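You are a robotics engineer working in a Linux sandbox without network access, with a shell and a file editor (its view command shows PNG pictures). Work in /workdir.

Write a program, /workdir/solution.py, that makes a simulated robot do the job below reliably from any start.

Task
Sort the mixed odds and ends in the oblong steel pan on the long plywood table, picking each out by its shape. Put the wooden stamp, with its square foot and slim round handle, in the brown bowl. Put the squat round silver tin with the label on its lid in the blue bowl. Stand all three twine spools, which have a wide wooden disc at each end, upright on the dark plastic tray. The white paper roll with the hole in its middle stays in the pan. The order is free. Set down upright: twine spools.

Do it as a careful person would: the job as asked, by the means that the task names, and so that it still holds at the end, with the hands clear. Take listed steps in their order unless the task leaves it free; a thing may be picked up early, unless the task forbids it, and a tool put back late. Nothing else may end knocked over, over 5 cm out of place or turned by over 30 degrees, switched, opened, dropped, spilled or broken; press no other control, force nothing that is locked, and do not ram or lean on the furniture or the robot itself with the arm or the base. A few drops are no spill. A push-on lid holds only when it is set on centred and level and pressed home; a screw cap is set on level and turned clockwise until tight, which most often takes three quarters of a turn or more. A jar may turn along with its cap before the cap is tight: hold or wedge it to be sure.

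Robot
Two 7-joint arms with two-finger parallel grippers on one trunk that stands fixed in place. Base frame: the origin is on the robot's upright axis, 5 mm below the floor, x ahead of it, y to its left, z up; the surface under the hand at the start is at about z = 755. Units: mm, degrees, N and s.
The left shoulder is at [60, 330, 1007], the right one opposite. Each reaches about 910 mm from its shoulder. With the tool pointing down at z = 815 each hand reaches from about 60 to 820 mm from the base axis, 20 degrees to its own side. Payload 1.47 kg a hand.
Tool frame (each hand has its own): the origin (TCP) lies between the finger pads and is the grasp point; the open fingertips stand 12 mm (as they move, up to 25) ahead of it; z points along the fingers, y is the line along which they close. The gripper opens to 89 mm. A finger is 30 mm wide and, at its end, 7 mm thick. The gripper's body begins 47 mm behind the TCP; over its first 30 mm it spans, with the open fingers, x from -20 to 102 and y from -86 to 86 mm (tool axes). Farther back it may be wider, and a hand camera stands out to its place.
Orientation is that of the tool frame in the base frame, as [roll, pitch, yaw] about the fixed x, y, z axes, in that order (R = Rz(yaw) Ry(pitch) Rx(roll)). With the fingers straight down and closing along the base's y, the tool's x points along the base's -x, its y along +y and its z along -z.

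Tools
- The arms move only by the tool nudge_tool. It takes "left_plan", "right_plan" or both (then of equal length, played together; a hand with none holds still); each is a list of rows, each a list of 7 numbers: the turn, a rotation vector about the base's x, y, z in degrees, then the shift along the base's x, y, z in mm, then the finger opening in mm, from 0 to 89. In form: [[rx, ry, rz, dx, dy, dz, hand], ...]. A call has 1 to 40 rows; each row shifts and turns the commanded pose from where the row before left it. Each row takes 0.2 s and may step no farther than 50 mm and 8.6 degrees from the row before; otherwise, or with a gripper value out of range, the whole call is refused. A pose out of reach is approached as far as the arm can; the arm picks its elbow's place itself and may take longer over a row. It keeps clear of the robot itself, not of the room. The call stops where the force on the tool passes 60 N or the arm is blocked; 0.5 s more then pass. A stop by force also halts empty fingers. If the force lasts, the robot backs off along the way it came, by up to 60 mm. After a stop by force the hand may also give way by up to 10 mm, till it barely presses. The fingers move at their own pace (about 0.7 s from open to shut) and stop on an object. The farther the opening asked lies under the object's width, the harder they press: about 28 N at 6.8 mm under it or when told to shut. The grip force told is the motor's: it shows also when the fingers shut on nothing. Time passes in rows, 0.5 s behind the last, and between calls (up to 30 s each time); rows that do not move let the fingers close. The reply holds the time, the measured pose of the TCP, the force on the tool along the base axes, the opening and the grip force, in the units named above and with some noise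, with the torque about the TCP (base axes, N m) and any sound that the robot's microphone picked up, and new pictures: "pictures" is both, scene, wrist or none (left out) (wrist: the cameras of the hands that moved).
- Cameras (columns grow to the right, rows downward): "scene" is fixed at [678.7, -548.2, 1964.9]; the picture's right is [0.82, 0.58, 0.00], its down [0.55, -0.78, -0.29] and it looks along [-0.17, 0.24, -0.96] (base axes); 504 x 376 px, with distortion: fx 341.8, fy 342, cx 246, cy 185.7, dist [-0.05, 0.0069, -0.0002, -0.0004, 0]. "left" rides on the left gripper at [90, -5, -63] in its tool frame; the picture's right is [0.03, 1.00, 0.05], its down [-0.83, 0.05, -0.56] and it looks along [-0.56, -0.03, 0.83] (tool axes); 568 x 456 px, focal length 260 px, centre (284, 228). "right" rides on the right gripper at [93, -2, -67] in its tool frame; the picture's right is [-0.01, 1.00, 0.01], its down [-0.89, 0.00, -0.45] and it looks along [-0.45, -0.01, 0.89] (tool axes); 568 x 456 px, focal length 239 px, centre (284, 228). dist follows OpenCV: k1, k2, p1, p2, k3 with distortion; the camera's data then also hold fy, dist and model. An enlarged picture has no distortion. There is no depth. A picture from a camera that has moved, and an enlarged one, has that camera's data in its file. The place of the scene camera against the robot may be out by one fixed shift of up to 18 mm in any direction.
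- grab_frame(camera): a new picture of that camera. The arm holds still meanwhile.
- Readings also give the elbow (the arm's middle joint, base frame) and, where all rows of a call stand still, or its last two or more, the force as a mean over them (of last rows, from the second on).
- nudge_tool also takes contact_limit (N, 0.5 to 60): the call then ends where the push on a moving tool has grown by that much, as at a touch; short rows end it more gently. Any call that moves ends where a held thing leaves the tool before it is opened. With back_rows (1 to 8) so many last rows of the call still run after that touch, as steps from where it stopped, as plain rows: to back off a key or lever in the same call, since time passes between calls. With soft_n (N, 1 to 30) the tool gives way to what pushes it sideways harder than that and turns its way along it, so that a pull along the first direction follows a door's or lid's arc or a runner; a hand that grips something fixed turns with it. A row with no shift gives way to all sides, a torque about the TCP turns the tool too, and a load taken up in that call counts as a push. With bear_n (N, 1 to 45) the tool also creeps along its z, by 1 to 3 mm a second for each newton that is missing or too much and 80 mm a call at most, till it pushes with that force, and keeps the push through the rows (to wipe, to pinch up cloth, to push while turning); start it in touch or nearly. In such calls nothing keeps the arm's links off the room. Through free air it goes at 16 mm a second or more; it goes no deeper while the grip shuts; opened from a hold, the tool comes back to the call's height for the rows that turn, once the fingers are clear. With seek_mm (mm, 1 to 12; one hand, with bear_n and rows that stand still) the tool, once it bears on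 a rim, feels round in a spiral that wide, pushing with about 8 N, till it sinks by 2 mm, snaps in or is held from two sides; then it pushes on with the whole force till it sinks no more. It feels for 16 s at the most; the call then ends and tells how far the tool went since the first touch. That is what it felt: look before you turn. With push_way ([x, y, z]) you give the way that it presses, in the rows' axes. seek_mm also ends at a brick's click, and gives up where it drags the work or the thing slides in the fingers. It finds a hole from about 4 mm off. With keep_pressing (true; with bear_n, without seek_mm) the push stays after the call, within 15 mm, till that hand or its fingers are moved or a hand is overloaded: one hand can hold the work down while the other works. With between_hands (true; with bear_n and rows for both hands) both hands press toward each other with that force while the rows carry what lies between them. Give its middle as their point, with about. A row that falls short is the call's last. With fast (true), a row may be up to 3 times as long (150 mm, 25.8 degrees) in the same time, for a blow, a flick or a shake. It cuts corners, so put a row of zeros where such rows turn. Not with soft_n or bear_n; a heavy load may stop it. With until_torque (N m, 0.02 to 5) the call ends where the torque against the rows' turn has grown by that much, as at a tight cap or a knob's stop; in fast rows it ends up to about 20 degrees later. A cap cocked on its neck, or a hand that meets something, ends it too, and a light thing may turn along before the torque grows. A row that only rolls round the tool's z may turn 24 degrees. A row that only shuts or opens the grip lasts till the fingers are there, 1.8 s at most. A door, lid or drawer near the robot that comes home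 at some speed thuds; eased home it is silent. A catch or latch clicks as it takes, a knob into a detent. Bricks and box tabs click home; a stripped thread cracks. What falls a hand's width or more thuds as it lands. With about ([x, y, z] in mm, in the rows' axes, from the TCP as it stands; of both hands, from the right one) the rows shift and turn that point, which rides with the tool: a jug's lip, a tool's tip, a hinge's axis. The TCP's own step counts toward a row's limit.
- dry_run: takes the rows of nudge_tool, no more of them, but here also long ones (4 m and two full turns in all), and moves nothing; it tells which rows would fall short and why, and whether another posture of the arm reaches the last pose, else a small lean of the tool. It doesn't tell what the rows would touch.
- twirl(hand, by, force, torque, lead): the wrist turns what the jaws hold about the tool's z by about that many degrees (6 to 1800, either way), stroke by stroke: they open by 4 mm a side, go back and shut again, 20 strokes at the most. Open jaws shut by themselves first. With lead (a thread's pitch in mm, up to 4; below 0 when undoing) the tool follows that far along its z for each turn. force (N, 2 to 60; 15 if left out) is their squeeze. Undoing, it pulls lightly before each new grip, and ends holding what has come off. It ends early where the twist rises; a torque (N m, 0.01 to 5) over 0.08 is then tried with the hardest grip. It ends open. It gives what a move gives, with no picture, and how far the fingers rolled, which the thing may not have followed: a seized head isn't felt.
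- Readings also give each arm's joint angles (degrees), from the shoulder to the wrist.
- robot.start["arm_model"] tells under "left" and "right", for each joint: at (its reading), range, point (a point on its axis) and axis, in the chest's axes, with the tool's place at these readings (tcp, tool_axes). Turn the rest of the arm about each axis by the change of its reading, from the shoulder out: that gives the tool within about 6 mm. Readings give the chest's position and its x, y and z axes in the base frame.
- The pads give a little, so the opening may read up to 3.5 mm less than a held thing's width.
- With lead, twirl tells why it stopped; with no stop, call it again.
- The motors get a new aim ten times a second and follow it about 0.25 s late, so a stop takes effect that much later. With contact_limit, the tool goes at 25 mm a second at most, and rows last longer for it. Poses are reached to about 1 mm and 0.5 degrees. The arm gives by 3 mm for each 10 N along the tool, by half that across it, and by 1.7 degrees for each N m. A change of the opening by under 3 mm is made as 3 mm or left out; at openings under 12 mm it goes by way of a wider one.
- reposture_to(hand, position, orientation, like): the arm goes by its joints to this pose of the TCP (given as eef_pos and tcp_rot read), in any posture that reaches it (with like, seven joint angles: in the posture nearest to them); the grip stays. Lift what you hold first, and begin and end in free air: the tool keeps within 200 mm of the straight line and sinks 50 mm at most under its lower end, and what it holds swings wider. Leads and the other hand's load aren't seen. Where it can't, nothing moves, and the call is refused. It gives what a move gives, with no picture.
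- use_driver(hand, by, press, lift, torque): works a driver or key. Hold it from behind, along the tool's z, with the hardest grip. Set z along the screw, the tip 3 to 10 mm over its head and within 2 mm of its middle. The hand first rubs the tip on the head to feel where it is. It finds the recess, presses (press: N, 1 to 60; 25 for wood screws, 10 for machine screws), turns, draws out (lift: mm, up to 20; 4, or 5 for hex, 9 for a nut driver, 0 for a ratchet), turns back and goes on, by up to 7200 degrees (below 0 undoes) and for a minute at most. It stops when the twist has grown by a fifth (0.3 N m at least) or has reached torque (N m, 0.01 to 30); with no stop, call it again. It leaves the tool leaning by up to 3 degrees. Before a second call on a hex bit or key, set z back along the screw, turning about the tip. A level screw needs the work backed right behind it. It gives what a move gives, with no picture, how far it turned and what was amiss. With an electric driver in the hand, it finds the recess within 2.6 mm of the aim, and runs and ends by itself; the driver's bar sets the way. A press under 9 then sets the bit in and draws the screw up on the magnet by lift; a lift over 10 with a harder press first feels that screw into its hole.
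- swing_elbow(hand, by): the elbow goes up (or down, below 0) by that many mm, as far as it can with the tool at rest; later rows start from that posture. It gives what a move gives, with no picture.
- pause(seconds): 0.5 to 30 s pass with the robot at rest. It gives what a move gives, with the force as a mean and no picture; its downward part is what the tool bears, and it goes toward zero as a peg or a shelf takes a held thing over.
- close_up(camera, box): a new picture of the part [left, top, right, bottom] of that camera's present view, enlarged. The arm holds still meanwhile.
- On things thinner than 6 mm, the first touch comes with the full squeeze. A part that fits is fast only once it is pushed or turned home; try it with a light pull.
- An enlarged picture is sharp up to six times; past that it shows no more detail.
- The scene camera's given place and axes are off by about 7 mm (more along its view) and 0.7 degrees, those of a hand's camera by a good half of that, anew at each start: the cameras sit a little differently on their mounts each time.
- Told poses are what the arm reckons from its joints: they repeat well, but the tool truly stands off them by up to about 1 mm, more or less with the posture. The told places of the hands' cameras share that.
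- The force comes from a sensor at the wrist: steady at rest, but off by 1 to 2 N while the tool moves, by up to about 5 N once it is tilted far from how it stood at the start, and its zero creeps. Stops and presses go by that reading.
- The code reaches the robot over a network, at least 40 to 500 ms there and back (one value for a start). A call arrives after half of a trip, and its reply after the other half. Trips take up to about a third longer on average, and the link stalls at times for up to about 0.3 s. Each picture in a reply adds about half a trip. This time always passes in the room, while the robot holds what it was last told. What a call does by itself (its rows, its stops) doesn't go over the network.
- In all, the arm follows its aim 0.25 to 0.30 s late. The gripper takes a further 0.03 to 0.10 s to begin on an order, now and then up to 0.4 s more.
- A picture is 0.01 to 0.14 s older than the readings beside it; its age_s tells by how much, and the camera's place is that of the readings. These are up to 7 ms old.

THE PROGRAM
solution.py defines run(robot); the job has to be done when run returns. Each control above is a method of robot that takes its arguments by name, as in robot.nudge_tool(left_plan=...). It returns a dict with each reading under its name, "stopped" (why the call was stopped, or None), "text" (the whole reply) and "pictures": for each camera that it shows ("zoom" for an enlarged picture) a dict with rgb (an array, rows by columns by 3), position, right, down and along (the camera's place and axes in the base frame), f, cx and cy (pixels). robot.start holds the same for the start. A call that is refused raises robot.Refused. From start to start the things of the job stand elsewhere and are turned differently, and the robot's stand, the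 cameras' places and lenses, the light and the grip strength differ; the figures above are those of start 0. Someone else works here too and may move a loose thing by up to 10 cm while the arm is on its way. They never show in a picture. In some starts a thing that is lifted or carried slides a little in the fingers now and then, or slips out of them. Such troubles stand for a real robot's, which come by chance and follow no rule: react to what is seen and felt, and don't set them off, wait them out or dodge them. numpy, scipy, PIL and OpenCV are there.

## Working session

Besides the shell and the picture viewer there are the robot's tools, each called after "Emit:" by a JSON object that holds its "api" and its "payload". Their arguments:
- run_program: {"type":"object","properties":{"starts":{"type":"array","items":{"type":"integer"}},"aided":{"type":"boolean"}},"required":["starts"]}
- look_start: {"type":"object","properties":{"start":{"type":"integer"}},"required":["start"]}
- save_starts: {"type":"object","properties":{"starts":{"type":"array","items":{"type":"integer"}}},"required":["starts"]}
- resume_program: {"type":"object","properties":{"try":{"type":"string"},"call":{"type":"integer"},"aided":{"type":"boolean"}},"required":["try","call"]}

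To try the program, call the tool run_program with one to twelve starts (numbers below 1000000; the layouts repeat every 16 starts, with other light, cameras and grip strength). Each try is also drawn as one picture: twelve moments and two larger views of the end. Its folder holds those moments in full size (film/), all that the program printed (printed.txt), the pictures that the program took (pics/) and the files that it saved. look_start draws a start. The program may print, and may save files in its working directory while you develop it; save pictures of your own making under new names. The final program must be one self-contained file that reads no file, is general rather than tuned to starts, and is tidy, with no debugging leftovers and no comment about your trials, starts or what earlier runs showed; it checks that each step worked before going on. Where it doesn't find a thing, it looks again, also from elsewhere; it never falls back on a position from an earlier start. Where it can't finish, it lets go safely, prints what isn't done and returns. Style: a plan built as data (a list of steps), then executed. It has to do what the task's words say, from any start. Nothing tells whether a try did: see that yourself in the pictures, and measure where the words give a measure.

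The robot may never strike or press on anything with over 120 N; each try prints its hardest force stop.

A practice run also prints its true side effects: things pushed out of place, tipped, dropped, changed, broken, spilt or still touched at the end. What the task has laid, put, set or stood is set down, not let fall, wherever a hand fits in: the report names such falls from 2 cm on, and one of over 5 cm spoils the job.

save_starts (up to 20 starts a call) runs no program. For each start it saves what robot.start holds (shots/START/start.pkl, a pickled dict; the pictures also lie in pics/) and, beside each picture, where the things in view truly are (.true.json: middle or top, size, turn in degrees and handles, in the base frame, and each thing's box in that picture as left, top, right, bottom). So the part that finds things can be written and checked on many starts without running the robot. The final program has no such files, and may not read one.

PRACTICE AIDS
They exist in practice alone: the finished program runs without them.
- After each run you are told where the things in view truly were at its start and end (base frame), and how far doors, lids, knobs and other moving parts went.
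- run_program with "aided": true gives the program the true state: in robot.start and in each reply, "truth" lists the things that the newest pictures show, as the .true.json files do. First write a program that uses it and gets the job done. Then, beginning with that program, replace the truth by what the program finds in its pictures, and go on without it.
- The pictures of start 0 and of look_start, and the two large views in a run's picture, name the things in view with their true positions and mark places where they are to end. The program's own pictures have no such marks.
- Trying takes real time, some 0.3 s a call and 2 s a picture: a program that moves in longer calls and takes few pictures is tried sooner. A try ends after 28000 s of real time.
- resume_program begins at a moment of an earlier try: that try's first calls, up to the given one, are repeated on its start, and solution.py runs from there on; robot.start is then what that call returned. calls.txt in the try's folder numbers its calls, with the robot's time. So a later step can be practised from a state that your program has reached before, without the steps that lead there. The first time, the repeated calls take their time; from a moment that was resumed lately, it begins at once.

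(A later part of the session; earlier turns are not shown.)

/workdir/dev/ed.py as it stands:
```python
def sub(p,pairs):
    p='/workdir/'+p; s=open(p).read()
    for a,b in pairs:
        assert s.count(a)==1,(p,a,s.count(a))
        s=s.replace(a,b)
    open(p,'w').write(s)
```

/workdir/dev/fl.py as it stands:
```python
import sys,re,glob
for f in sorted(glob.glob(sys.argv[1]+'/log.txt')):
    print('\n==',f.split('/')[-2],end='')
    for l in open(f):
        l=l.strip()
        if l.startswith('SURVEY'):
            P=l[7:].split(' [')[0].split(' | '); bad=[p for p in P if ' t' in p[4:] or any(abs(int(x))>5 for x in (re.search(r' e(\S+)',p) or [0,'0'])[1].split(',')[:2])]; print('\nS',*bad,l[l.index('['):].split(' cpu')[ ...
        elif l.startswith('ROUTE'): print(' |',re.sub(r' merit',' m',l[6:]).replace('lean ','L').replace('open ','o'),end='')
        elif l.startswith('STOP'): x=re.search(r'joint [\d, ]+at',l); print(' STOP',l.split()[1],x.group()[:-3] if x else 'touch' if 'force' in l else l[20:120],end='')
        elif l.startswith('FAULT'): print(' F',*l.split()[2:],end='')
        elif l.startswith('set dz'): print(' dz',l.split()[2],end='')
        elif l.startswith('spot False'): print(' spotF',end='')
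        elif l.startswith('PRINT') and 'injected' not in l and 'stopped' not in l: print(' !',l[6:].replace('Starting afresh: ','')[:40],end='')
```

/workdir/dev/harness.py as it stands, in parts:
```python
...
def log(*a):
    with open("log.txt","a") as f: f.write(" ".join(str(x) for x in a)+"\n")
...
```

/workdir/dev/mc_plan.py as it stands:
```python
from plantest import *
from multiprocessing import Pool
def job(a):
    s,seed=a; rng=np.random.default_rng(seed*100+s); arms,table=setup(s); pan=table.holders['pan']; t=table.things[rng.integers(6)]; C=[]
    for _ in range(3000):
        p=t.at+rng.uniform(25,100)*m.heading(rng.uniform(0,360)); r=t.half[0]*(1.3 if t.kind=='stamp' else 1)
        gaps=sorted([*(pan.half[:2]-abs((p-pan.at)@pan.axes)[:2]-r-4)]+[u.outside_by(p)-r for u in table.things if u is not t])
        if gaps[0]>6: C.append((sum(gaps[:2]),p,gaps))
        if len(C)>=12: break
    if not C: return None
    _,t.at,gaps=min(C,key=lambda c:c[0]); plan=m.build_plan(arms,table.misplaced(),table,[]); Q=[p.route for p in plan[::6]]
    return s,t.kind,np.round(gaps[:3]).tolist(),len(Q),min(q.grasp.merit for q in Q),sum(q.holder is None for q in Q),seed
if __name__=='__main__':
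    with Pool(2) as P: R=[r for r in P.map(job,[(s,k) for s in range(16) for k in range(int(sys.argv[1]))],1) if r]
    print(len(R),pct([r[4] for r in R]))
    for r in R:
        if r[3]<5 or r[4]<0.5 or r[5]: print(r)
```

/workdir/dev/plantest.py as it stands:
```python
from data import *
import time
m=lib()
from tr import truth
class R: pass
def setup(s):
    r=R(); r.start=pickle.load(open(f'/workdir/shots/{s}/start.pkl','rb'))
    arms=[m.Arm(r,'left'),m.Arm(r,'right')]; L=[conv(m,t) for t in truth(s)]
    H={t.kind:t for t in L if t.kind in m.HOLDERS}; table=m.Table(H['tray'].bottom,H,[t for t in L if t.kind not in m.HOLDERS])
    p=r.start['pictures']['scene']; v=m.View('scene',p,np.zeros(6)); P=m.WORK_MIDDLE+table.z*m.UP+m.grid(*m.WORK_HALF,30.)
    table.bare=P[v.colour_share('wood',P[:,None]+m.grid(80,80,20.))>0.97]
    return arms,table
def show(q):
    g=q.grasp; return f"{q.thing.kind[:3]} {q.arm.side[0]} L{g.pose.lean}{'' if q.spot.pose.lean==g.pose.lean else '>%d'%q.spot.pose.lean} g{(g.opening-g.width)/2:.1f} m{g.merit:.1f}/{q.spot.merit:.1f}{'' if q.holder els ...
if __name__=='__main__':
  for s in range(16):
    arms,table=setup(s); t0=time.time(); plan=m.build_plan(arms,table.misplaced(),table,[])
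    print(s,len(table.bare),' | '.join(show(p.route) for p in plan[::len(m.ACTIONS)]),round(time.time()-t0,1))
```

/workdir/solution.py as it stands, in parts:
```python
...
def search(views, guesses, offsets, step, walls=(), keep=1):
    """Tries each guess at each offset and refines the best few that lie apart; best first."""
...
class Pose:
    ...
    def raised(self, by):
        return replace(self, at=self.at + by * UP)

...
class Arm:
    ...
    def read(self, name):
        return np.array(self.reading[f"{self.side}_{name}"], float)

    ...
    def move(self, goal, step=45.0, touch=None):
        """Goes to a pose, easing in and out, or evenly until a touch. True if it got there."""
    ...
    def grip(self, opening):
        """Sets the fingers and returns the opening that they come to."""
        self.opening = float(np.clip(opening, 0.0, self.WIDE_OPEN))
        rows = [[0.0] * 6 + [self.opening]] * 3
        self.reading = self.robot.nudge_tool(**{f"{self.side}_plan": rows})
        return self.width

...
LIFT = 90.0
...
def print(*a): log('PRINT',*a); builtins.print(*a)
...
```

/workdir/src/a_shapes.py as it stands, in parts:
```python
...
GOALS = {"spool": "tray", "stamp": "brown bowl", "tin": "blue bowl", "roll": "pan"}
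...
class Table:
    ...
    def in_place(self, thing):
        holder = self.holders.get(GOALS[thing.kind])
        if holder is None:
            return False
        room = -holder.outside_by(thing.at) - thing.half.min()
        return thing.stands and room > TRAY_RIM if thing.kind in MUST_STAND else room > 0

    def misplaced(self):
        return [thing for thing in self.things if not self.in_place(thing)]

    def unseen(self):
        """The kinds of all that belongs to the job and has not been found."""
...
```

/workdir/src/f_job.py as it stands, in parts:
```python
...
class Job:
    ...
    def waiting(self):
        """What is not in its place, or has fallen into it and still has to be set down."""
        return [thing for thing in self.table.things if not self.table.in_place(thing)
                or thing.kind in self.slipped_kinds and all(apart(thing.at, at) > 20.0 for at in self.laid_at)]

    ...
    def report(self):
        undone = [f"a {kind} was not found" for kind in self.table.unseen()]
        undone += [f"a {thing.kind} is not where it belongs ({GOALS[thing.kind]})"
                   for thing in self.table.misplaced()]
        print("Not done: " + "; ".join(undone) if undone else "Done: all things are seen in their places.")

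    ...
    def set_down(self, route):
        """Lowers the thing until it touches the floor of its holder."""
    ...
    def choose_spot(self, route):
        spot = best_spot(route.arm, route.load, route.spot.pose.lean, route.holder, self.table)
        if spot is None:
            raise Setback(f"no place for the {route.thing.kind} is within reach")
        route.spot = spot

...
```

Emit:
{"api": "run_program", "payload": {"starts": [125,126,127,128,129,130,131,132,133,134,135,136]}}

```text
start 125: the program ran to its end; ended at 290 s after 139 calls; force stops 0; side effects: none; picture: runs/019_start125/film.png
truly, at the start (base frame, mm): loyalty stamp middle [481.0, 155.0, 779.0], turned 36.0 degrees; curry bowl middle [453.0, 609.0, 774.0], turned -171.0 degrees; film tin middle [580.0, 207.0, 767.0], turned 169.0 degrees; rice bowl middle [398.0, -177.0, 774.0], turned 108.0 degrees; twine spool middle [511.0, 235.0, 772.0], turned 73.0 degrees; black serving tray middle [866.0, 113.0, 753.0], turned 59.0 degrees; twine spool middle [512.0, 17.0, 772.0], turned -37.0 degrees; twine spool middle [445.0, 49.0, 772.0], turned 63.0 degrees; label roll middle [543.0, 116.0, 770.0], turned -19.0 degrees; steel pan middle [509.0, 128.0, 779.0], turned -19.0 degrees
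truly, at the end (base frame, mm): loyalty stamp middle [452.0, 608.0, 779.0], turned 95.0 degrees; curry bowl middle [453.0, 609.0, 774.0], turned -171.0 degrees; film tin middle [399.0, -178.0, 768.0], turned 131.0 degrees; rice bowl middle [398.0, -177.0, 774.0], turned 108.0 degrees; twine spool middle [766.0, 199.0, 771.0], turned 50.0 degrees; black serving tray middle [866.0, 113.0, 753.0], turned 59.0 degrees; twine spool middle [720.0, 122.0, 771.0], turned 6.0 degrees; twine spool middle [808.0, 114.0, 771.0], turned 83.0 degrees
Done: all things are seen in their places.

start 126: the program ran to its end; ended at 337 s after 143 calls; force stops 0; side effects: none; picture: runs/019_start126/film.png
truly, at the start (base frame, mm): loyalty stamp middle [497.0, 92.0, 780.0], turned 159.0 degrees; curry bowl middle [542.0, 436.0, 775.0], turned -26.0 degrees; film tin middle [570.0, 200.0, 768.0], turned -32.0 degrees; rice bowl middle [529.0, -201.0, 775.0], turned 66.0 degrees; twine spool middle [502.0, 206.0, 773.0], turned -150.0 degrees; black serving tray middle [869.0, 134.0, 755.0], turned -37.0 degrees; twine spool middle [556.0, 1.0, 773.0], turned -126.0 degrees; twine spool middle [481.0, 24.0, 773.0], turned -122.0 degrees; label roll middle [556.0, 102.0, 771.0], turned -6.0 degrees; steel pan middle [521.0, 105.0, 780.0], turned -6.0 degrees
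truly, at the end (base frame, mm): loyalty stamp middle [541.0, 435.0, 781.0], turned -165.0 degrees; curry bowl middle [543.0, 436.0, 775.0], turned -26.0 degrees; film tin middle [529.0, -200.0, 769.0], turned -111.0 degrees; rice bowl middle [529.0, -201.0, 775.0], turned 66.0 degrees; twine spool middle [790.0, 148.0, 773.0], turned 166.0 degrees; black serving tray middle [869.0, 134.0, 755.0], turned -37.0 degrees; twine spool middle [736.0, 76.0, 773.0], turned -117.0 degrees; twine spool middle [837.0, 226.0, 773.0], turned -107.0 degrees
Done: all things are seen in their places.

start 127: the program ran to its end; ended at 313 s after 144 calls; force stops 0; side effects: none; picture: runs/019_start127/film.png
truly, at the start (base frame, mm): loyalty stamp middle [448.0, 75.0, 789.0], turned -74.0 degrees; curry bowl middle [550.0, 447.0, 784.0], turned -107.0 degrees; film tin middle [522.0, 190.0, 777.0], turned -75.0 degrees; rice bowl middle [579.0, -305.0, 784.0], turned 148.0 degrees; twine spool middle [452.0, 170.0, 782.0], turned 164.0 degrees; black serving tray middle [788.0, 77.0, 764.0], turned -170.0 degrees; twine spool middle [558.0, 8.0, 782.0], turned 130.0 degrees; twine spool middle [498.0, -6.0, 782.0], turned -23.0 degrees; steel pan middle [505.0, 90.0, 789.0], turned 8.0 degrees; label roll middle [540.0, 95.0, 780.0], turned 8.0 degrees
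truly, at the end (base frame, mm): loyalty stamp middle [551.0, 446.0, 790.0], turned -66.0 degrees; curry bowl middle [552.0, 448.0, 784.0], turned -107.0 degrees; film tin middle [579.0, -305.0, 778.0], turned -131.0 degrees; rice bowl middle [580.0, -305.0, 784.0], turned 148.0 degrees; twine spool middle [712.0, 104.0, 782.0], turned 160.0 degrees; black serving tray middle [788.0, 77.0, 764.0], turned -170.0 degrees; twine spool middle [696.0, 193.0, 782.0], turned 132.0 degrees; twine spool middle [733.0, -75.0, 782.0], turned -56.0 degrees
Done: all things are seen in their places.

start 128: the program ran to its end; ended at 374 s after 169 calls; force stops 0; side effects: none; picture: runs/019_start128/film.png
truly, at the start (base frame, mm): loyalty stamp middle [525.0, -220.0, 788.0], turned 152.0 degrees; curry bowl middle [836.0, 83.0, 783.0], turned -166.0 degrees; film tin middle [641.0, -218.0, 777.0], turned -62.0 degrees; rice bowl middle [271.0, -674.0, 783.0], turned -106.0 degrees; twine spool middle [600.0, -171.0, 781.0], turned 78.0 degrees; black serving tray middle [801.0, -459.0, 763.0], turned -59.0 degrees; twine spool middle [511.0, -342.0, 781.0], turned -28.0 degrees; twine spool middle [467.0, -305.0, 781.0], turned 7.0 degrees; label roll middle [573.0, -293.0, 779.0], turned -47.0 degrees; steel pan middle [549.0, -267.0, 789.0], turned -47.0 degrees
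truly, at the end (base frame, mm): loyalty stamp middle [834.0, 83.0, 789.0], turned 180.0 degrees; curry bowl middle [837.0, 83.0, 783.0], turned -166.0 degrees; film tin middle [271.0, -675.0, 777.0], turned -105.0 degrees; rice bowl middle [270.0, -674.0, 783.0], turned -106.0 degrees; twine spool middle [729.0, -420.0, 781.0], turned -17.0 degrees; black serving tray middle [801.0, -459.0, 763.0], turned -59.0 degrees; twine spool middle [652.0, -465.0, 781.0], turned -35.0 degrees; twine spool middle [698.0, -544.0, 781.0], turned -18.0 degrees
Starting afresh: the tin is not where it was expected
Done: all things are seen in their places.

start 129: the program ran to its end; ended at 326 s after 143 calls; force stops 0; side effects: none; picture: runs/019_start129/film.png
truly, at the start (base frame, mm): loyalty stamp middle [493.0, -68.0, 783.0], turned 36.0 degrees; curry bowl middle [429.0, -339.0, 778.0], turned 48.0 degrees; film tin middle [574.0, 33.0, 771.0], turned 147.0 degrees; rice bowl middle [586.0, 264.0, 778.0], turned -123.0 degrees; twine spool middle [499.0, 44.0, 776.0], turned -75.0 degrees; black serving tray middle [840.0, -115.0, 758.0], turned 16.0 degrees; twine spool middle [538.0, -147.0, 776.0], turned 92.0 degrees; twine spool middle [474.0, -131.0, 776.0], turned -91.0 degrees; steel pan middle [523.0, -60.0, 783.0], turned -11.0 degrees; label roll middle [558.0, -67.0, 774.0], turned -11.0 degrees
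truly, at the end (base frame, mm): loyalty stamp middle [429.0, -339.0, 784.0], turned 5.0 degrees; curry bowl middle [430.0, -340.0, 778.0], turned 48.0 degrees; film tin middle [585.0, 263.0, 772.0], turned -166.0 degrees; rice bowl middle [586.0, 264.0, 778.0], turned -123.0 degrees; twine spool middle [770.0, -124.0, 776.0], turned -59.0 degrees; black serving tray middle [840.0, -115.0, 758.0], turned 16.0 degrees; twine spool middle [794.0, -211.0, 776.0], turned 78.0 degrees; twine spool middle [744.0, -38.0, 776.0], turned -81.0 degrees
Done: all things are seen in their places.

start 130: the program ran to its end; ended at 373 s after 145 calls; force stops 0; side effects: none; picture: runs/019_start130/film.png
truly, at the start (base frame, mm): loyalty stamp middle [464.0, -259.0, 775.0], turned 174.0 degrees; curry bowl middle [716.0, 37.0, 771.0], turned -133.0 degrees; film tin middle [606.0, -255.0, 764.0], turned 98.0 degrees; rice bowl middle [361.0, -686.0, 771.0], turned -171.0 degrees; twine spool middle [537.0, -233.0, 768.0], turned 147.0 degrees; black serving tray middle [748.0, -560.0, 750.0], turned -25.0 degrees; twine spool middle [456.0, -399.0, 768.0], turned 20.0 degrees; twine spool middle [410.0, -341.0, 768.0], turned -155.0 degrees; label roll middle [519.0, -335.0, 766.0], turned -51.0 degrees; steel pan middle [496.0, -308.0, 775.0], turned -51.0 degrees
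truly, at the end (base frame, mm): loyalty stamp middle [716.0, 39.0, 776.0], turned -159.0 degrees; curry bowl middle [716.0, 37.0, 771.0], turned -133.0 degrees; film tin middle [362.0, -689.0, 765.0], turned 16.0 degrees; rice bowl middle [361.0, -687.0, 771.0], turned -172.0 degrees; twine spool middle [684.0, -532.0, 768.0], turned 130.0 degrees; black serving tray middle [748.0, -560.0, 750.0], turned -25.0 degrees; twine spool middle [645.0, -613.0, 768.0], turned 30.0 degrees; twine spool middle [723.0, -451.0, 768.0], turned -165.0 degrees
Done: all things are seen in their places.

start 131: the program ran to its end; ended at 348 s after 147 calls; force stops 0; side effects: none; picture: runs/019_start131/film.png
truly, at the start (base frame, mm): loyalty stamp middle [510.0, 58.0, 777.0], turned 7.0 degrees; curry bowl middle [721.0, 355.0, 772.0], turned -163.0 degrees; film tin middle [601.0, 148.0, 765.0], turned -67.0 degrees; rice bowl middle [696.0, -293.0, 772.0], turned 167.0 degrees; twine spool middle [544.0, 159.0, 770.0], turned 73.0 degrees; black serving tray middle [841.0, 52.0, 752.0], turned -21.0 degrees; twine spool middle [550.0, -52.0, 770.0], turned -180.0 degrees; twine spool middle [492.0, -6.0, 770.0], turned 110.0 degrees; steel pan middle [545.0, 59.0, 774.0], turned -18.0 degrees; label roll middle [578.0, 49.0, 768.0], turned -18.0 degrees
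truly, at the end (base frame, mm): loyalty stamp middle [721.0, 354.0, 778.0], turned 39.0 degrees; curry bowl middle [722.0, 355.0, 772.0], turned -163.0 degrees; film tin middle [698.0, -296.0, 766.0], turned -111.0 degrees; rice bowl middle [696.0, -294.0, 772.0], turned 168.0 degrees; twine spool middle [772.0, 56.0, 770.0], turned 40.0 degrees; black serving tray middle [841.0, 52.0, 752.0], turned -21.0 degrees; twine spool middle [733.0, -46.0, 770.0], turned -85.0 degrees; twine spool middle [796.0, 144.0, 770.0], turned 131.0 degrees
Done: all things are seen in their places.

start 132: the program ran to its end; ended at 319 s after 143 calls; force stops 0; side effects: none; picture: runs/019_start132/film.png
truly, at the start (base frame, mm): loyalty stamp middle [542.0, 205.0, 788.0], turned 108.0 degrees; curry bowl middle [739.0, -150.0, 784.0], turned -29.0 degrees; film tin middle [587.0, 289.0, 777.0], turned 38.0 degrees; rice bowl middle [550.0, 613.0, 784.0], turned 0.0 degrees; twine spool middle [531.0, 308.0, 781.0], turned 51.0 degrees; black serving tray middle [894.0, 203.0, 763.0], turned 27.0 degrees; twine spool middle [600.0, 125.0, 781.0], turned -66.0 degrees; twine spool middle [534.0, 119.0, 781.0], turned -164.0 degrees; steel pan middle [564.0, 222.0, 789.0], turned 1.0 degrees; label roll middle [599.0, 223.0, 779.0], turned 1.0 degrees
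truly, at the end (base frame, mm): loyalty stamp middle [740.0, -149.0, 789.0], turned 81.0 degrees; curry bowl middle [739.0, -150.0, 784.0], turned -29.0 degrees; film tin middle [550.0, 614.0, 778.0], turned 106.0 degrees; rice bowl middle [550.0, 613.0, 784.0], turned 0.0 degrees; twine spool middle [852.0, 336.0, 781.0], turned 48.0 degrees; black serving tray middle [894.0, 203.0, 763.0], turned 27.0 degrees; twine spool middle [803.0, 209.0, 781.0], turned -51.0 degrees; twine spool middle [776.0, 286.0, 781.0], turned -125.0 degrees
Done: all things are seen in their places.

start 133: the program ran to its end; ended at 354 s after 154 calls; force stops 0; side effects: none; picture: runs/019_start133/film.png
truly, at the start (base frame, mm): loyalty stamp middle [441.0, 52.0, 786.0], turned 108.0 degrees; curry bowl middle [587.0, -331.0, 781.0], turned 55.0 degrees; film tin middle [511.0, 167.0, 774.0], turned 48.0 degrees; rice bowl middle [498.0, 536.0, 781.0], turned 53.0 degrees; twine spool middle [438.0, 162.0, 779.0], turned -86.0 degrees; black serving tray middle [780.0, 178.0, 761.0], turned -168.0 degrees; twine spool middle [523.0, -21.0, 779.0], turned -48.0 degrees; twine spool middle [453.0, -38.0, 779.0], turned -97.0 degrees; steel pan middle [483.0, 62.0, 785.0], turned 5.0 degrees; label roll middle [518.0, 65.0, 777.0], turned 5.0 degrees
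truly, at the end (base frame, mm): loyalty stamp middle [586.0, -333.0, 787.0], turned 75.0 degrees; curry bowl middle [588.0, -331.0, 781.0], turned 55.0 degrees; film tin middle [497.0, 534.0, 775.0], turned 19.0 degrees; rice bowl middle [497.0, 535.0, 781.0], turned 54.0 degrees; twine spool middle [721.0, 115.0, 779.0], turned -88.0 degrees; black serving tray middle [780.0, 178.0, 761.0], turned -168.0 degrees; twine spool middle [702.0, 204.0, 779.0], turned -29.0 degrees; twine spool middle [684.0, 291.0, 779.0], turned -146.0 degrees
Starting afresh: the spool is not where it was expected
Done: all things are seen in their places.

start 134: the program ran to its end; ended at 321 s after 145 calls; force stops 0; side effects: none; picture: runs/019_start134/film.png
truly, at the start (base frame, mm): loyalty stamp middle [443.0, -300.0, 776.0], turned -28.0 degrees; curry bowl middle [722.0, -12.0, 771.0], turned -133.0 degrees; film tin middle [593.0, -297.0, 764.0], turned -175.0 degrees; rice bowl middle [363.0, -696.0, 771.0], turned 48.0 degrees; twine spool middle [534.0, -255.0, 769.0], turned -17.0 degrees; black serving tray middle [743.0, -580.0, 751.0], turned -62.0 degrees; twine spool middle [439.0, -414.0, 769.0], turned 21.0 degrees; twine spool middle [389.0, -358.0, 769.0], turned 91.0 degrees; label roll middle [513.0, -355.0, 767.0], turned -53.0 degrees; steel pan middle [492.0, -327.0, 777.0], turned -53.0 degrees
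truly, at the end (base frame, mm): loyalty stamp middle [721.0, -13.0, 777.0], turned 5.0 degrees; curry bowl middle [723.0, -12.0, 771.0], turned -133.0 degrees; film tin middle [363.0, -697.0, 765.0], turned 146.0 degrees; rice bowl middle [363.0, -696.0, 771.0], turned 48.0 degrees; twine spool middle [676.0, -538.0, 769.0], turned -30.0 degrees; black serving tray middle [743.0, -580.0, 751.0], turned -62.0 degrees; twine spool middle [638.0, -660.0, 769.0], turned 9.0 degrees; twine spool middle [596.0, -580.0, 769.0], turned 78.0 degrees
Done: all things are seen in their places.

start 135: the program ran to its end; ended at 373 s after 154 calls; force stops 0; side effects: none; picture: runs/019_start135/film.png
truly, at the start (base frame, mm): loyalty stamp middle [476.0, 46.0, 787.0], turned 85.0 degrees; curry bowl middle [620.0, -360.0, 783.0], turned -122.0 degrees; film tin middle [535.0, 136.0, 776.0], turned 32.0 degrees; rice bowl middle [411.0, 432.0, 783.0], turned -112.0 degrees; twine spool middle [477.0, 113.0, 780.0], turned 168.0 degrees; black serving tray middle [857.0, -9.0, 763.0], turned 19.0 degrees; twine spool middle [567.0, -47.0, 780.0], turned 85.0 degrees; twine spool middle [495.0, -74.0, 780.0], turned 50.0 degrees; steel pan middle [514.0, 30.0, 785.0], turned 8.0 degrees; label roll middle [549.0, 35.0, 778.0], turned 8.0 degrees
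truly, at the end (base frame, mm): loyalty stamp middle [621.0, -359.0, 789.0], turned 40.0 degrees; curry bowl middle [620.0, -360.0, 783.0], turned -122.0 degrees; film tin middle [408.0, 433.0, 777.0], turned -11.0 degrees; rice bowl middle [410.0, 433.0, 783.0], turned -112.0 degrees; twine spool middle [777.0, -15.0, 781.0], turned 63.0 degrees; black serving tray middle [857.0, -9.0, 763.0], turned 19.0 degrees; twine spool middle [806.0, -101.0, 781.0], turned 53.0 degrees; twine spool middle [741.0, 88.0, 781.0], turned 151.0 degrees
Starting afresh: the spool is not where it was expected
Done: all things are seen in their places.

start 136: the program ran to its end; ended at 376 s after 158 calls; force stops 0; side effects: none; picture: runs/019_start136/film.png
truly, at the start (base frame, mm): loyalty stamp middle [425.0, 25.0, 777.0], turned 166.0 degrees; curry bowl middle [491.0, -365.0, 772.0], turned 140.0 degrees; film tin middle [503.0, 73.0, 765.0], turned 165.0 degrees; rice bowl middle [487.0, 436.0, 772.0], turned -172.0 degrees; twine spool middle [419.0, 103.0, 770.0], turned -106.0 degrees; black serving tray middle [827.0, -43.0, 752.0], turned -161.0 degrees; twine spool middle [506.0, -87.0, 770.0], turned -51.0 degrees; twine spool middle [427.0, -95.0, 770.0], turned 18.0 degrees; label roll middle [497.0, 4.0, 768.0], turned 1.0 degrees; steel pan middle [462.0, 4.0, 774.0], turned 1.0 degrees
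truly, at the end (base frame, mm): loyalty stamp middle [492.0, -365.0, 778.0], turned 89.0 degrees; curry bowl middle [492.0, -365.0, 772.0], turned 140.0 degrees; film tin middle [488.0, 434.0, 766.0], turned 151.0 degrees; rice bowl middle [487.0, 436.0, 772.0], turned -172.0 degrees; twine spool middle [717.0, 57.0, 770.0], turned -93.0 degrees; black serving tray middle [827.0, -43.0, 752.0], turned -161.0 degrees; twine spool middle [795.0, -169.0, 770.0], turned -22.0 degrees; twine spool middle [766.0, -83.0, 770.0], turned -15.0 degrees
Starting afresh: the stamp is not where it was expected
Done: all things are seen in their places.
```

```bash
cd /workdir && cat dev/v_setback.py; for s in 128 133 135 136; do echo == $s; grep -B4 -A1 "afresh" runs/019_start$s/log.txt | cut -c1-200; done; cd dev && python3 v_setback.py '019*'; ls -la /workdir/dev/*.png | tail -5
```

```text
from data import *
ims=[];L=[]
for n,S in runs(sys.argv[1]):
    for i in range(1,len(S)):
        if S[i]['tag']=='survey' and S[i-1]['tag'].split()[0] in('approach','reach_in'):
            for j in (i-2,i-1): ims.append(bgr(S[j]['pic'])); L.append(f"{n[9:]} {j} {S[j]['tag']}")
tile(ims,'t.png',4 if len(ims)!=6 else 6,400 if len(ims)!=6 else 320,L)
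== 128
    conf let_go spool 0.76 d0.8
    conf approach pan 0.72 d0.8
    conf approach tin 0.63 d1.1
 ROUTE tin right lean 0 0 tw -5 open 67 merit 10.0 blue bowl
PRINT Starting afresh: the tin is not where it was expected
SURVEY tray 0.92 | pan 0.91 | blue  0.96 | brown 0.71 | spool 0.82 | roll 0.81 | spool 0.78 | stamp 0.74 | spool 0.74 | tin 0.64 [] cpu 19 pics 61
== 133
    conf let_go tin 0.70 d1.4
    conf approach hidden pan
    conf approach spool 0.70 d0.8
 ROUTE spool left lean 0 0 tw -18 open 56 merit 7.1 tray
PRINT Starting afresh: the spool is not where it was expected
SURVEY tray 0.92 | pan 0.91 | blue  0.95 | brown 0.81 | spool 0.83 | spool 0.82 | roll 0.80 | spool 0.78 | stamp 0.70 | tin 0.62 [] cpu 13 pics 33
== 135
    conf approach hidden pan
    conf approach hidden roll
    conf approach spool 0.85 d0.8
 ROUTE spool right lean 24 24 tw -29 open 62 merit 8.3 tray
PRINT Starting afresh: the spool is not where it was expected
SURVEY tray 0.93 | pan 0.92 | blue  0.88 | brown 0.85 | spool 0.88 | roll 0.81 | spool 0.81 | spool 0.75 | stamp 0.70 | tin 0.62 [] cpu 16 pics 40
== 136
    conf approach pan 0.81 d0.3
    conf approach stamp 0.69 d1.2
    conf approach roll 0.86 d0.9
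 ROUTE stamp right lean 0 0 tw -8 open 43 merit 10.0 brown bowl
PRINT Starting afresh: the stamp is not where it was expected
SURVEY tray 0.91 | pan 0.89 | blue  0.96 | brown 0.82 | stamp 0.83 | spool 0.81 | roll 0.78 | spool 0.76 | spool 0.75 | tin 0.64 [] cpu 16 pics 53
-rw-r--r-- 1 agent agent 3245903 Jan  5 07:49 /workdir/dev/m_right1.png
-rw-r--r-- 1 agent agent 2480585 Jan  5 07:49 /workdir/dev/m_scene0.png
-rw-r--r-- 1 agent agent 2485242 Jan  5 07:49 /workdir/dev/m_scene1.png
-rw-r--r-- 1 agent agent 1431458 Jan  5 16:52 /workdir/dev/t.png
-rw-r--r-- 1 agent agent 3545784 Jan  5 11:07 /workdir/dev/t2.png
```

View /workdir/runs/019_start128/film.png

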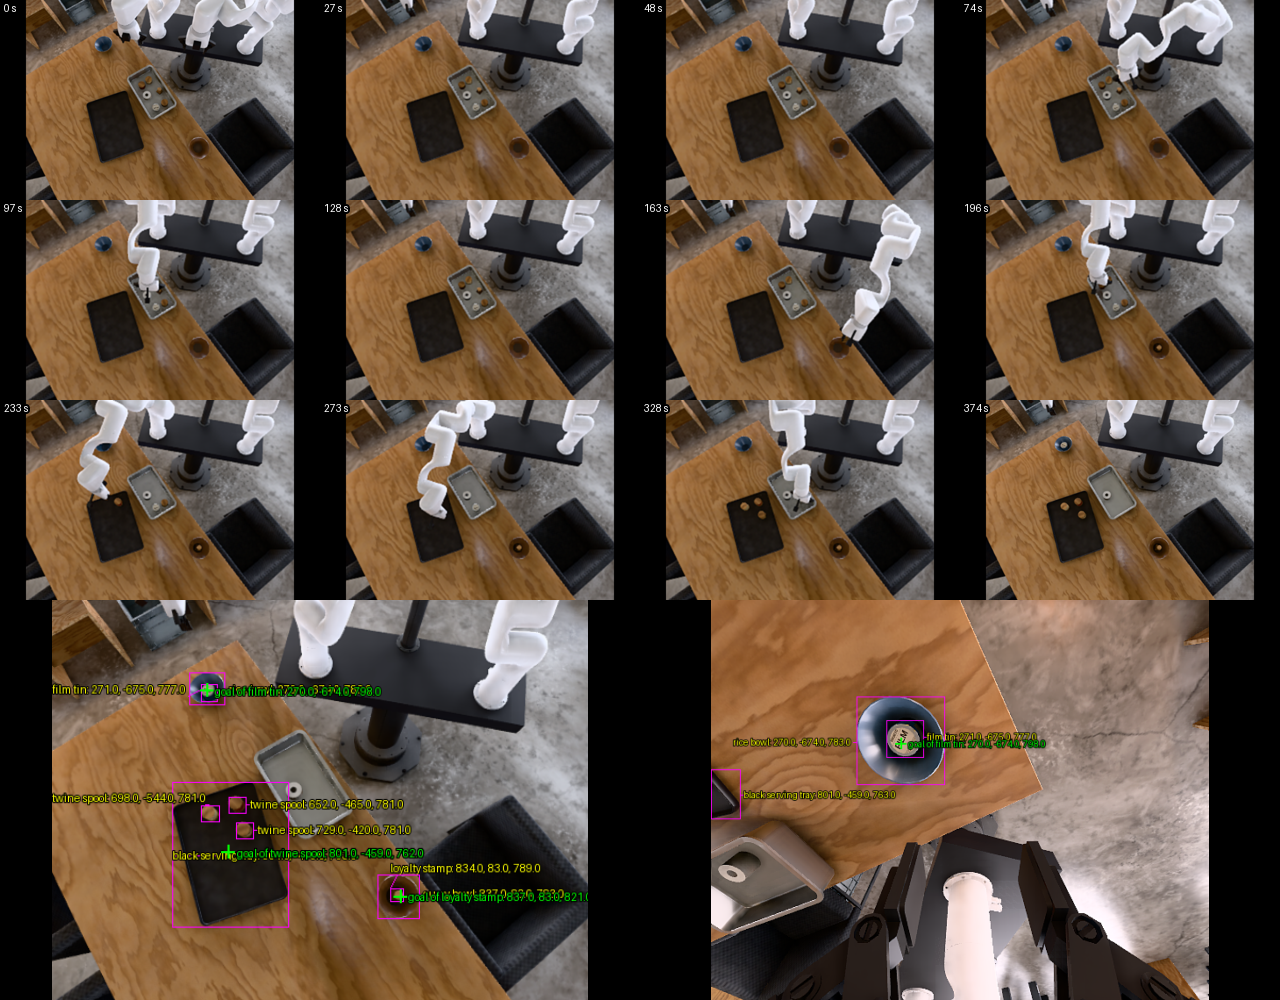

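View /workdir/dev/t.png

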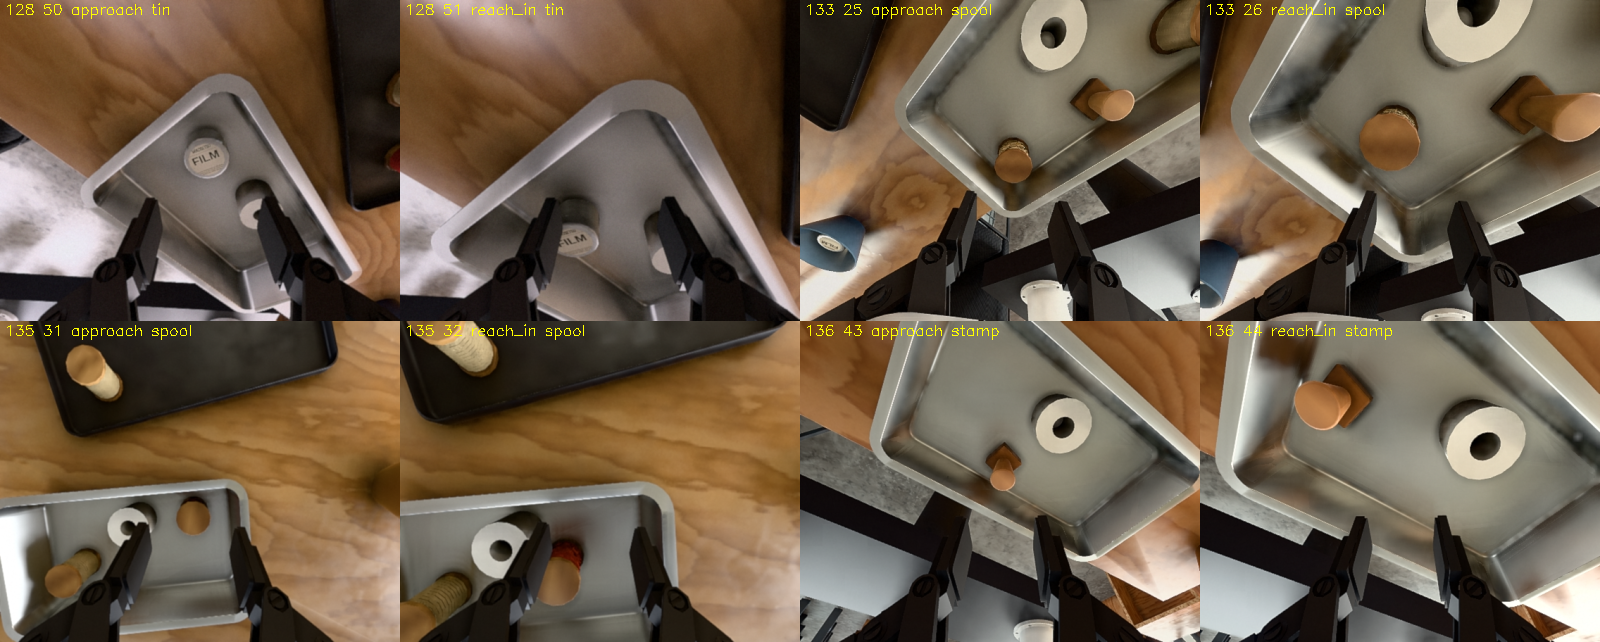

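```bash
cd /workdir && cat > /tmp/e3.py <<'EOF'
import sys; sys.path.insert(0,'/workdir/dev')
from ed import sub
sub('src/a_shapes.py',[('''    def misplaced(self):
        return [thing for thing in self.things if not self.in_place(thing)]

''','')])
sub('src/f_job.py',[('''        undone += [f"a {thing.kind} is not where it belongs ({GOALS[thing.kind]})"
                   for thing in self.table.misplaced()]
''','''        undone += [f"a {thing.kind} has not been set down in its place ({GOALS[thing.kind]})"
                   for thing in self.waiting()]
''')])
for f in('dev/plantest.py','dev/mc_plan.py'): sub(f,[("table.misplaced()","[t for t in table.things if not table.in_place(t)]")])
EOF
python3 /tmp/e3.py && cat > dev/fault2.py <<'EOF'


# ---- dev: lets one thing of each kind fall over its holder, to practise the recovery
def HOOK(job, robot):
    done=Counter(); set_down=job.set_down
    def faulty(route):
        k=route.thing.kind; arm=route.arm
        if not done[k]:
            done[k]+=1; job.choose_spot(route); arm.move(route.spot.pose.raised(LIFT),30.0); log(' FAULT',k,k,'fall'); arm.grip(route.grasp.width+12); arm.grip(0)
        return set_down(route)
    job.set_down=faulty
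EOF
cat src/*.py dev/harness.py dev/fault2.py > solution.py
```

```text
(no output)
```

Emit:
{"api": "run_program", "payload": {"starts": [2,5,10,14], "aided": true}}

```text
start 2: the program ran to its end; ended at 458 s after 225 calls; force stops 0; side effects: twine spool tipped; loyalty stamp was dropped, not set down; parts tin was dropped, not set down; loyalty stamp was let fall 8 cm into its place; film tin was let fall 7 cm into its place; picture: runs/020_start2/film.png
truly, at the start (base frame, mm): loyalty stamp middle [464.0, -259.0, 775.0], turned 174.0 degrees; curry bowl middle [716.0, 37.0, 771.0], turned -133.0 degrees; film tin middle [606.0, -255.0, 764.0], turned 98.0 degrees; rice bowl middle [361.0, -686.0, 771.0], turned -171.0 degrees; twine spool middle [537.0, -233.0, 768.0], turned 147.0 degrees; black serving tray middle [748.0, -560.0, 750.0], turned -25.0 degrees; twine spool middle [456.0, -399.0, 768.0], turned 20.0 degrees; twine spool middle [410.0, -341.0, 768.0], turned -155.0 degrees; label roll middle [519.0, -335.0, 766.0], turned -51.0 degrees; steel pan middle [496.0, -308.0, 775.0], turned -51.0 degrees
truly, at the end (base frame, mm): loyalty stamp middle [716.0, 36.0, 776.0], turned -166.0 degrees; curry bowl middle [716.0, 36.0, 771.0], turned -133.0 degrees; film tin middle [363.0, -688.0, 765.0], turned 56.0 degrees; rice bowl middle [362.0, -687.0, 771.0], turned -171.0 degrees; twine spool middle [643.0, -620.0, 768.0], turned 132.0 degrees; black serving tray middle [748.0, -560.0, 750.0], turned -25.0 degrees; twine spool middle [732.0, -618.0, 768.0], turned -149.0 degrees; twine spool middle [682.0, -539.0, 768.0], turned -173.0 degrees
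Starting afresh: the tin slipped out of the fingers
Starting afresh: the stamp slipped out of the fingers
Starting afresh: the spool slipped out of the fingers
Done: all things are seen in their places.

start 5: the program ran to its end; ended at 486 s after 220 calls; force stops 0; side effects: twine spool was dropped, not set down; loyalty stamp was dropped, not set down; parts tin was dropped, not set down; loyalty stamp was let fall 8 cm into its place; film tin was let fall 7 cm into its place; twine spool was let fall 8 cm into its place; picture: runs/020_start5/film.png
truly, at the start (base frame, mm): loyalty stamp middle [441.0, 52.0, 786.0], turned 108.0 degrees; curry bowl middle [587.0, -331.0, 781.0], turned 55.0 degrees; film tin middle [511.0, 167.0, 774.0], turned 48.0 degrees; rice bowl middle [498.0, 536.0, 781.0], turned 53.0 degrees; twine spool middle [438.0, 162.0, 779.0], turned -86.0 degrees; black serving tray middle [780.0, 178.0, 761.0], turned -168.0 degrees; twine spool middle [523.0, -21.0, 779.0], turned -48.0 degrees; twine spool middle [453.0, -38.0, 779.0], turned -97.0 degrees; steel pan middle [483.0, 62.0, 785.0], turned 5.0 degrees; label roll middle [518.0, 65.0, 777.0], turned 5.0 degrees
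truly, at the end (base frame, mm): loyalty stamp middle [588.0, -331.0, 787.0], turned 87.0 degrees; curry bowl middle [588.0, -331.0, 781.0], turned 55.0 degrees; film tin middle [498.0, 536.0, 775.0], turned -76.0 degrees; rice bowl middle [498.0, 536.0, 781.0], turned 53.0 degrees; twine spool middle [685.0, 290.0, 779.0], turned -36.0 degrees; black serving tray middle [780.0, 178.0, 761.0], turned -168.0 degrees; twine spool middle [711.0, 122.0, 779.0], turned -36.0 degrees; twine spool middle [704.0, 203.0, 779.0], turned -151.0 degrees
Starting afresh: the tin slipped out of the fingers
Starting afresh: the spool slipped out of the fingers
Starting afresh: the stamp slipped out of the fingers
Done: all things are seen in their places.

start 10: the program ran to its end; ended at 502 s after 225 calls; force stops 0; side effects: parts tin was dropped, not set down; film tin was let fall 8 cm into its place; picture: runs/020_start10/film.png
truly, at the start (base frame, mm): loyalty stamp middle [497.0, 154.0, 786.0], turned -103.0 degrees; curry bowl middle [500.0, -235.0, 781.0], turned -126.0 degrees; film tin middle [540.0, 292.0, 774.0], turned 19.0 degrees; rice bowl middle [695.0, 544.0, 781.0], turned -147.0 degrees; twine spool middle [479.0, 275.0, 779.0], turned -77.0 degrees; black serving tray middle [825.0, 207.0, 761.0], turned -18.0 degrees; twine spool middle [569.0, 90.0, 779.0], turned -62.0 degrees; twine spool middle [484.0, 82.0, 779.0], turned -56.0 degrees; steel pan middle [518.0, 179.0, 787.0], turned 1.0 degrees; label roll middle [553.0, 179.0, 777.0], turned 1.0 degrees
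truly, at the end (base frame, mm): loyalty stamp middle [501.0, -234.0, 787.0], turned -155.0 degrees; curry bowl middle [501.0, -235.0, 781.0], turned -126.0 degrees; film tin middle [695.0, 545.0, 775.0], turned -92.0 degrees; rice bowl middle [695.0, 544.0, 781.0], turned -147.0 degrees; twine spool middle [735.0, 185.0, 779.0], turned -83.0 degrees; black serving tray middle [825.0, 207.0, 761.0], turned -18.0 degrees; twine spool middle [772.0, 267.0, 779.0], turned -44.0 degrees; twine spool middle [707.0, 99.0, 779.0], turned -45.0 degrees
Starting afresh: the spool slipped out of the fingers
Starting afresh: the spool is not where it was expected
Starting afresh: the tin slipped out of the fingers
Starting afresh: the stamp slipped out of the fingers
Done: all things are seen in their places.

start 14: the program ran to its end; ended at 673 s after 284 calls; force stops 0; side effects: loyalty stamp was dropped, not set down; parts tin was dropped, not set down; twine spool was dropped, not set down; loyalty stamp was let fall 8 cm into its place; film tin was let fall 8 cm into its place; twine spool was let fall 7 cm into its place; picture: runs/020_start14/film.png
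truly, at the start (base frame, mm): loyalty stamp middle [497.0, 92.0, 780.0], turned 159.0 degrees; curry bowl middle [542.0, 436.0, 775.0], turned -26.0 degrees; film tin middle [570.0, 200.0, 768.0], turned -32.0 degrees; rice bowl middle [529.0, -201.0, 775.0], turned 66.0 degrees; twine spool middle [502.0, 206.0, 773.0], turned -150.0 degrees; black serving tray middle [869.0, 134.0, 755.0], turned -37.0 degrees; twine spool middle [556.0, 1.0, 773.0], turned -126.0 degrees; twine spool middle [481.0, 24.0, 773.0], turned -122.0 degrees; steel pan middle [521.0, 105.0, 780.0], turned -6.0 degrees; label roll middle [556.0, 102.0, 771.0], turned -6.0 degrees
truly, at the end (base frame, mm): loyalty stamp middle [540.0, 437.0, 781.0], turned -86.0 degrees; curry bowl middle [540.0, 436.0, 775.0], turned -25.0 degrees; film tin middle [529.0, -200.0, 769.0], turned -84.0 degrees; rice bowl middle [530.0, -200.0, 775.0], turned 66.0 degrees; twine spool middle [737.0, 73.0, 773.0], turned 150.0 degrees; black serving tray middle [869.0, 134.0, 755.0], turned -38.0 degrees; twine spool middle [792.0, 145.0, 773.0], turned -95.0 degrees; twine spool middle [839.0, 222.0, 773.0], turned -115.0 degrees
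Starting afresh: the spool is not where it was expected
Starting afresh: the tin slipped out of the fingers
Starting afresh: the tin slipped out of the fingers
Starting afresh: the spool slipped out of the fingers
Starting afresh: the spool slipped out of the fingers
Starting afresh: the stamp slipped out of the fingers
Done: all things are seen in their places.
```

```bash
cd /workdir && cat src/*.py > solution.py && python3 dev/fl.py 'runs/020*' | cut -c1-330
```

```text
== 020_start10
S tray 0.93 e-18,8,2 blue  0.95 e-19,9,2 brown 0.81 e-18,4,2 spool 0.93 e-18,7,2 spool 0.88 e-20,8,2 stamp 0.76 e-19,7,2 spool 0.76 e-20,9,2 tin 0.61 e-19,9,2  #5
S  #19 | spool left L8 8 tw 7 o62 m 9.6 tray F spool fall ! the spool slipped out of the fingers
S  #28 | spool left L0 0 tw 1 o62 m 10.0 tray dz -0.1 | spool left L8 8 tw 2 o63 m 9.6 tray ! the spool is not where it was expected
S  #41 | spool left L24 24 tw 2 o63 m 8.8 tray dz -0.8 | spool left L0 0 tw 0 o62 m 10.0 tray dz -0.3 | tin left L0 0 tw 71 o67 m 9.7 blue bowl F tin fall ! the tin slipped out of the fingers
S  #62 | tin left L8 8 tw 71 o56 m 1.6 blue bowl dz -0.6 | stamp right L0 0 tw 0 o43 m 10.0 brown bowl F stamp fall ! the stamp slipped out of the fingers
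S  #79 | stamp right L0 0 tw 0 o43 m 10.0 brown bowl dz -0.3
S  #94 ! Done: all things are seen in their place
== 020_start14
S tray 0.88 e-1,24,8 blue  0.94 e2,31,8 brown 0.83 e1,24,8 spool 0.73 e1,26,8 spool 0.72 e2,27,8 spool 0.72 e1,24,8 stamp 0.69 e1,26,8 tin 0.64 e0,24,8  #5
S  #22 | spool left L8 8 tw -2 o62 m 8.5 tray ! the spool is not where it was expected
S  #31 | tin left L8 8 tw 44 o68 m 8.4 blue bowl STOP take d in row 5 (left hand): the held thing left the tool; the commanded pose is now the measured one [] ! the tin slipped out of the fingers
S  #41 | tin left L16 16 tw 27 o62 m 7.9 blue bowl F tin fall ! the tin slipped out of the fingers
S  #54 | tin right L0 0 tw 2 o56 m -0.2 blue bowl dz 0.6 | spool left L8 8 tw 46 o62 m 9.5 tray F spool fall ! the spool slipped out of the fingers
S  #73 | spool left L8 8 tw 2 o62 m 9.6 tray dz 0.1 | spool left L16 16 tw 48 o62 m 9.0 tray STOP take ped in row 5 (left hand): the held thing left the tool; the commanded pose is now the measured one [ ! the spool slipped out of the fingers
S  #90 | spool left L16 16 tw -10 o62 m 9.1 tray dz 0.2 | stamp left L0 0 tw 5 o43 m 10.0 brown bowl F stamp fall ! the stamp slipped out of the fingers
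S  #109 | spool left L24 24 tw 12 o62 m 8.8 tray dz -0.3 | stamp left L0 0 tw -30 o43 m 9.9 brown bowl dz -0.5
S  #130 ! Done: all things are seen in their place
== 020_start2
S tray 0.93 e-10,-3,13 blue  0.96 e-8,1,12 brown 0.76 e-3,-10,12 spool 0.75 e-6,-2,13  #5
S  #19 | tin right L0 0 tw 34 o62 m 8.6 blue bowl F tin fall ! the tin slipped out of the fingers
S  #28 | tin right L8 8 tw -52 o56 m 2.4 blue bowl dz 0.2 | stamp left L8 8 tw 2 o43 m 9.1 brown bowl F stamp fall ! the stamp slipped out of the fingers
S  #45 | stamp left L8 8 tw 0 o43 m 9.6 brown bowl dz 0.0 | spool right L0 0 tw -26 o62 m 10.0 tray F spool fall ! the spool slipped out of the fingers
S spool 0.62 e1,-0,0 y87/-3.0 t90/90  #63 | spool right L-16 62 tw 115 o62 m 8.3 tray dz -0.4 | spool right L0 0 tw -23 o62 m 10.0 tray dz -0.3 | spool right L0 0 tw 2 o62 m 10.0 tray dz -0.1
S  #90 ! Done: all things are seen in their place
== 020_start5
S tray 0.93 e1,-16,2 blue  0.95 e-1,-18,2 brown 0.81 e2,-20,2 spool 0.80 e1,-18,2 spool 0.79 e1,-18,2 spool 0.76 e-0,-17,2 stamp 0.72 e0,-18,2 tin 0.64 e1,-16,2  #5
S  #22 | tin left L8 8 tw 74 o62 m 6.8 blue bowl F tin fall ! the tin slipped out of the fingers
S  #32 | tin left L0 0 tw 71 o55 m 0.5 blue bowl dz 1.3 | spool left L0 0 tw -18 o56 m 7.2 tray F spool fall ! the spool slipped out of the fingers
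S  #50 | spool left L0 0 tw 85 o56 m 8.0 tray dz 0.4 | stamp right L0 0 tw -9 o43 m 10.0 brown bowl F stamp fall ! the stamp slipped out of the fingers
S  #69 | spool left L0 0 tw -2 o63 m 10.0 tray dz -0.7 | spool left L0 0 tw 7 o61 m 10.0 tray dz 0.2 | stamp right L0 0 tw 0 o43 m 10.0 brown bowl dz 0.4
S  #96 ! Done: all things are seen in their place
```

```bash
cd /workdir && cat src/*.py > solution.py && python3 - <<'EOF'
import ast,re,collections
s=open('solution.py').read(); t=ast.parse(s)
words=collections.Counter(re.findall(r'[A-Za-z_]\w*',re.sub(r'"""[\s\S]*?"""|#.*','',s)))
defs=[]
for n in ast.walk(t):
    if isinstance(n,(ast.FunctionDef,ast.ClassDef)): defs.append(n.name)
    elif isinstance(n,(ast.Import,ast.ImportFrom)): defs+=[a.asname or a.name for a in n.names]
    elif isinstance(n,ast.Name) and isinstance(n.ctx,ast.Store): defs.append(n.id)
    elif isinstance(n,ast.Attribute) and isinstance(n.ctx,ast.Store): defs.append(n.attr)
print('used once:',sorted({d for d in defs if words[d]<2}))
for f in ast.walk(t):
    if isinstance(f,ast.FunctionDef):
        loads={n.id for n in ast.walk(f) if isinstance(n,ast.Name) and isinstance(n.ctx,ast.Load)}
        st={n.id for n in ast.walk(f) if isinstance(n,ast.Name) and isinstance(n.ctx,ast.Store)}|{a.arg for a in f.args.args}
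        u=st-loads-{'_','self'}
        if u: print(f.name,u)
print('longest line',max(map(len,s.split('\n'))),'lines',s.count('\n'))
print([l.strip() for l in s.split('\n') if re.search(r'open\(|pickle|truth|\btrial|\bstart \d|debug|TODO|print\(',l)])
EOF
md5sum solution.py; cp solution.py /tmp/final_a.py
```

```text
used once: ['minimize']
landmarks {'x'}
longest line 116 lines 1366
['trials = []', 'trials.append(replace(guess, at=places[best], score=scores[best]))', 'for trial in sorted(trials, key=lambda trial: -trial.score):', 'near = [other for other in leaders if apart(other.at, trial.at) < trial.half[0]]', 'if trial.score > 0.12 and len(near) < 2 and len(leaders) < 2 * keep:', 'leaders.append(trial)', 'print(f"Starting afresh: {trouble}")', 'print("Not done: " + "; ".join(undone) if undone else "Done: all things are seen in their places.")']
5ff59fa155c33e000aeb8f7e15c9e715  solution.py
```

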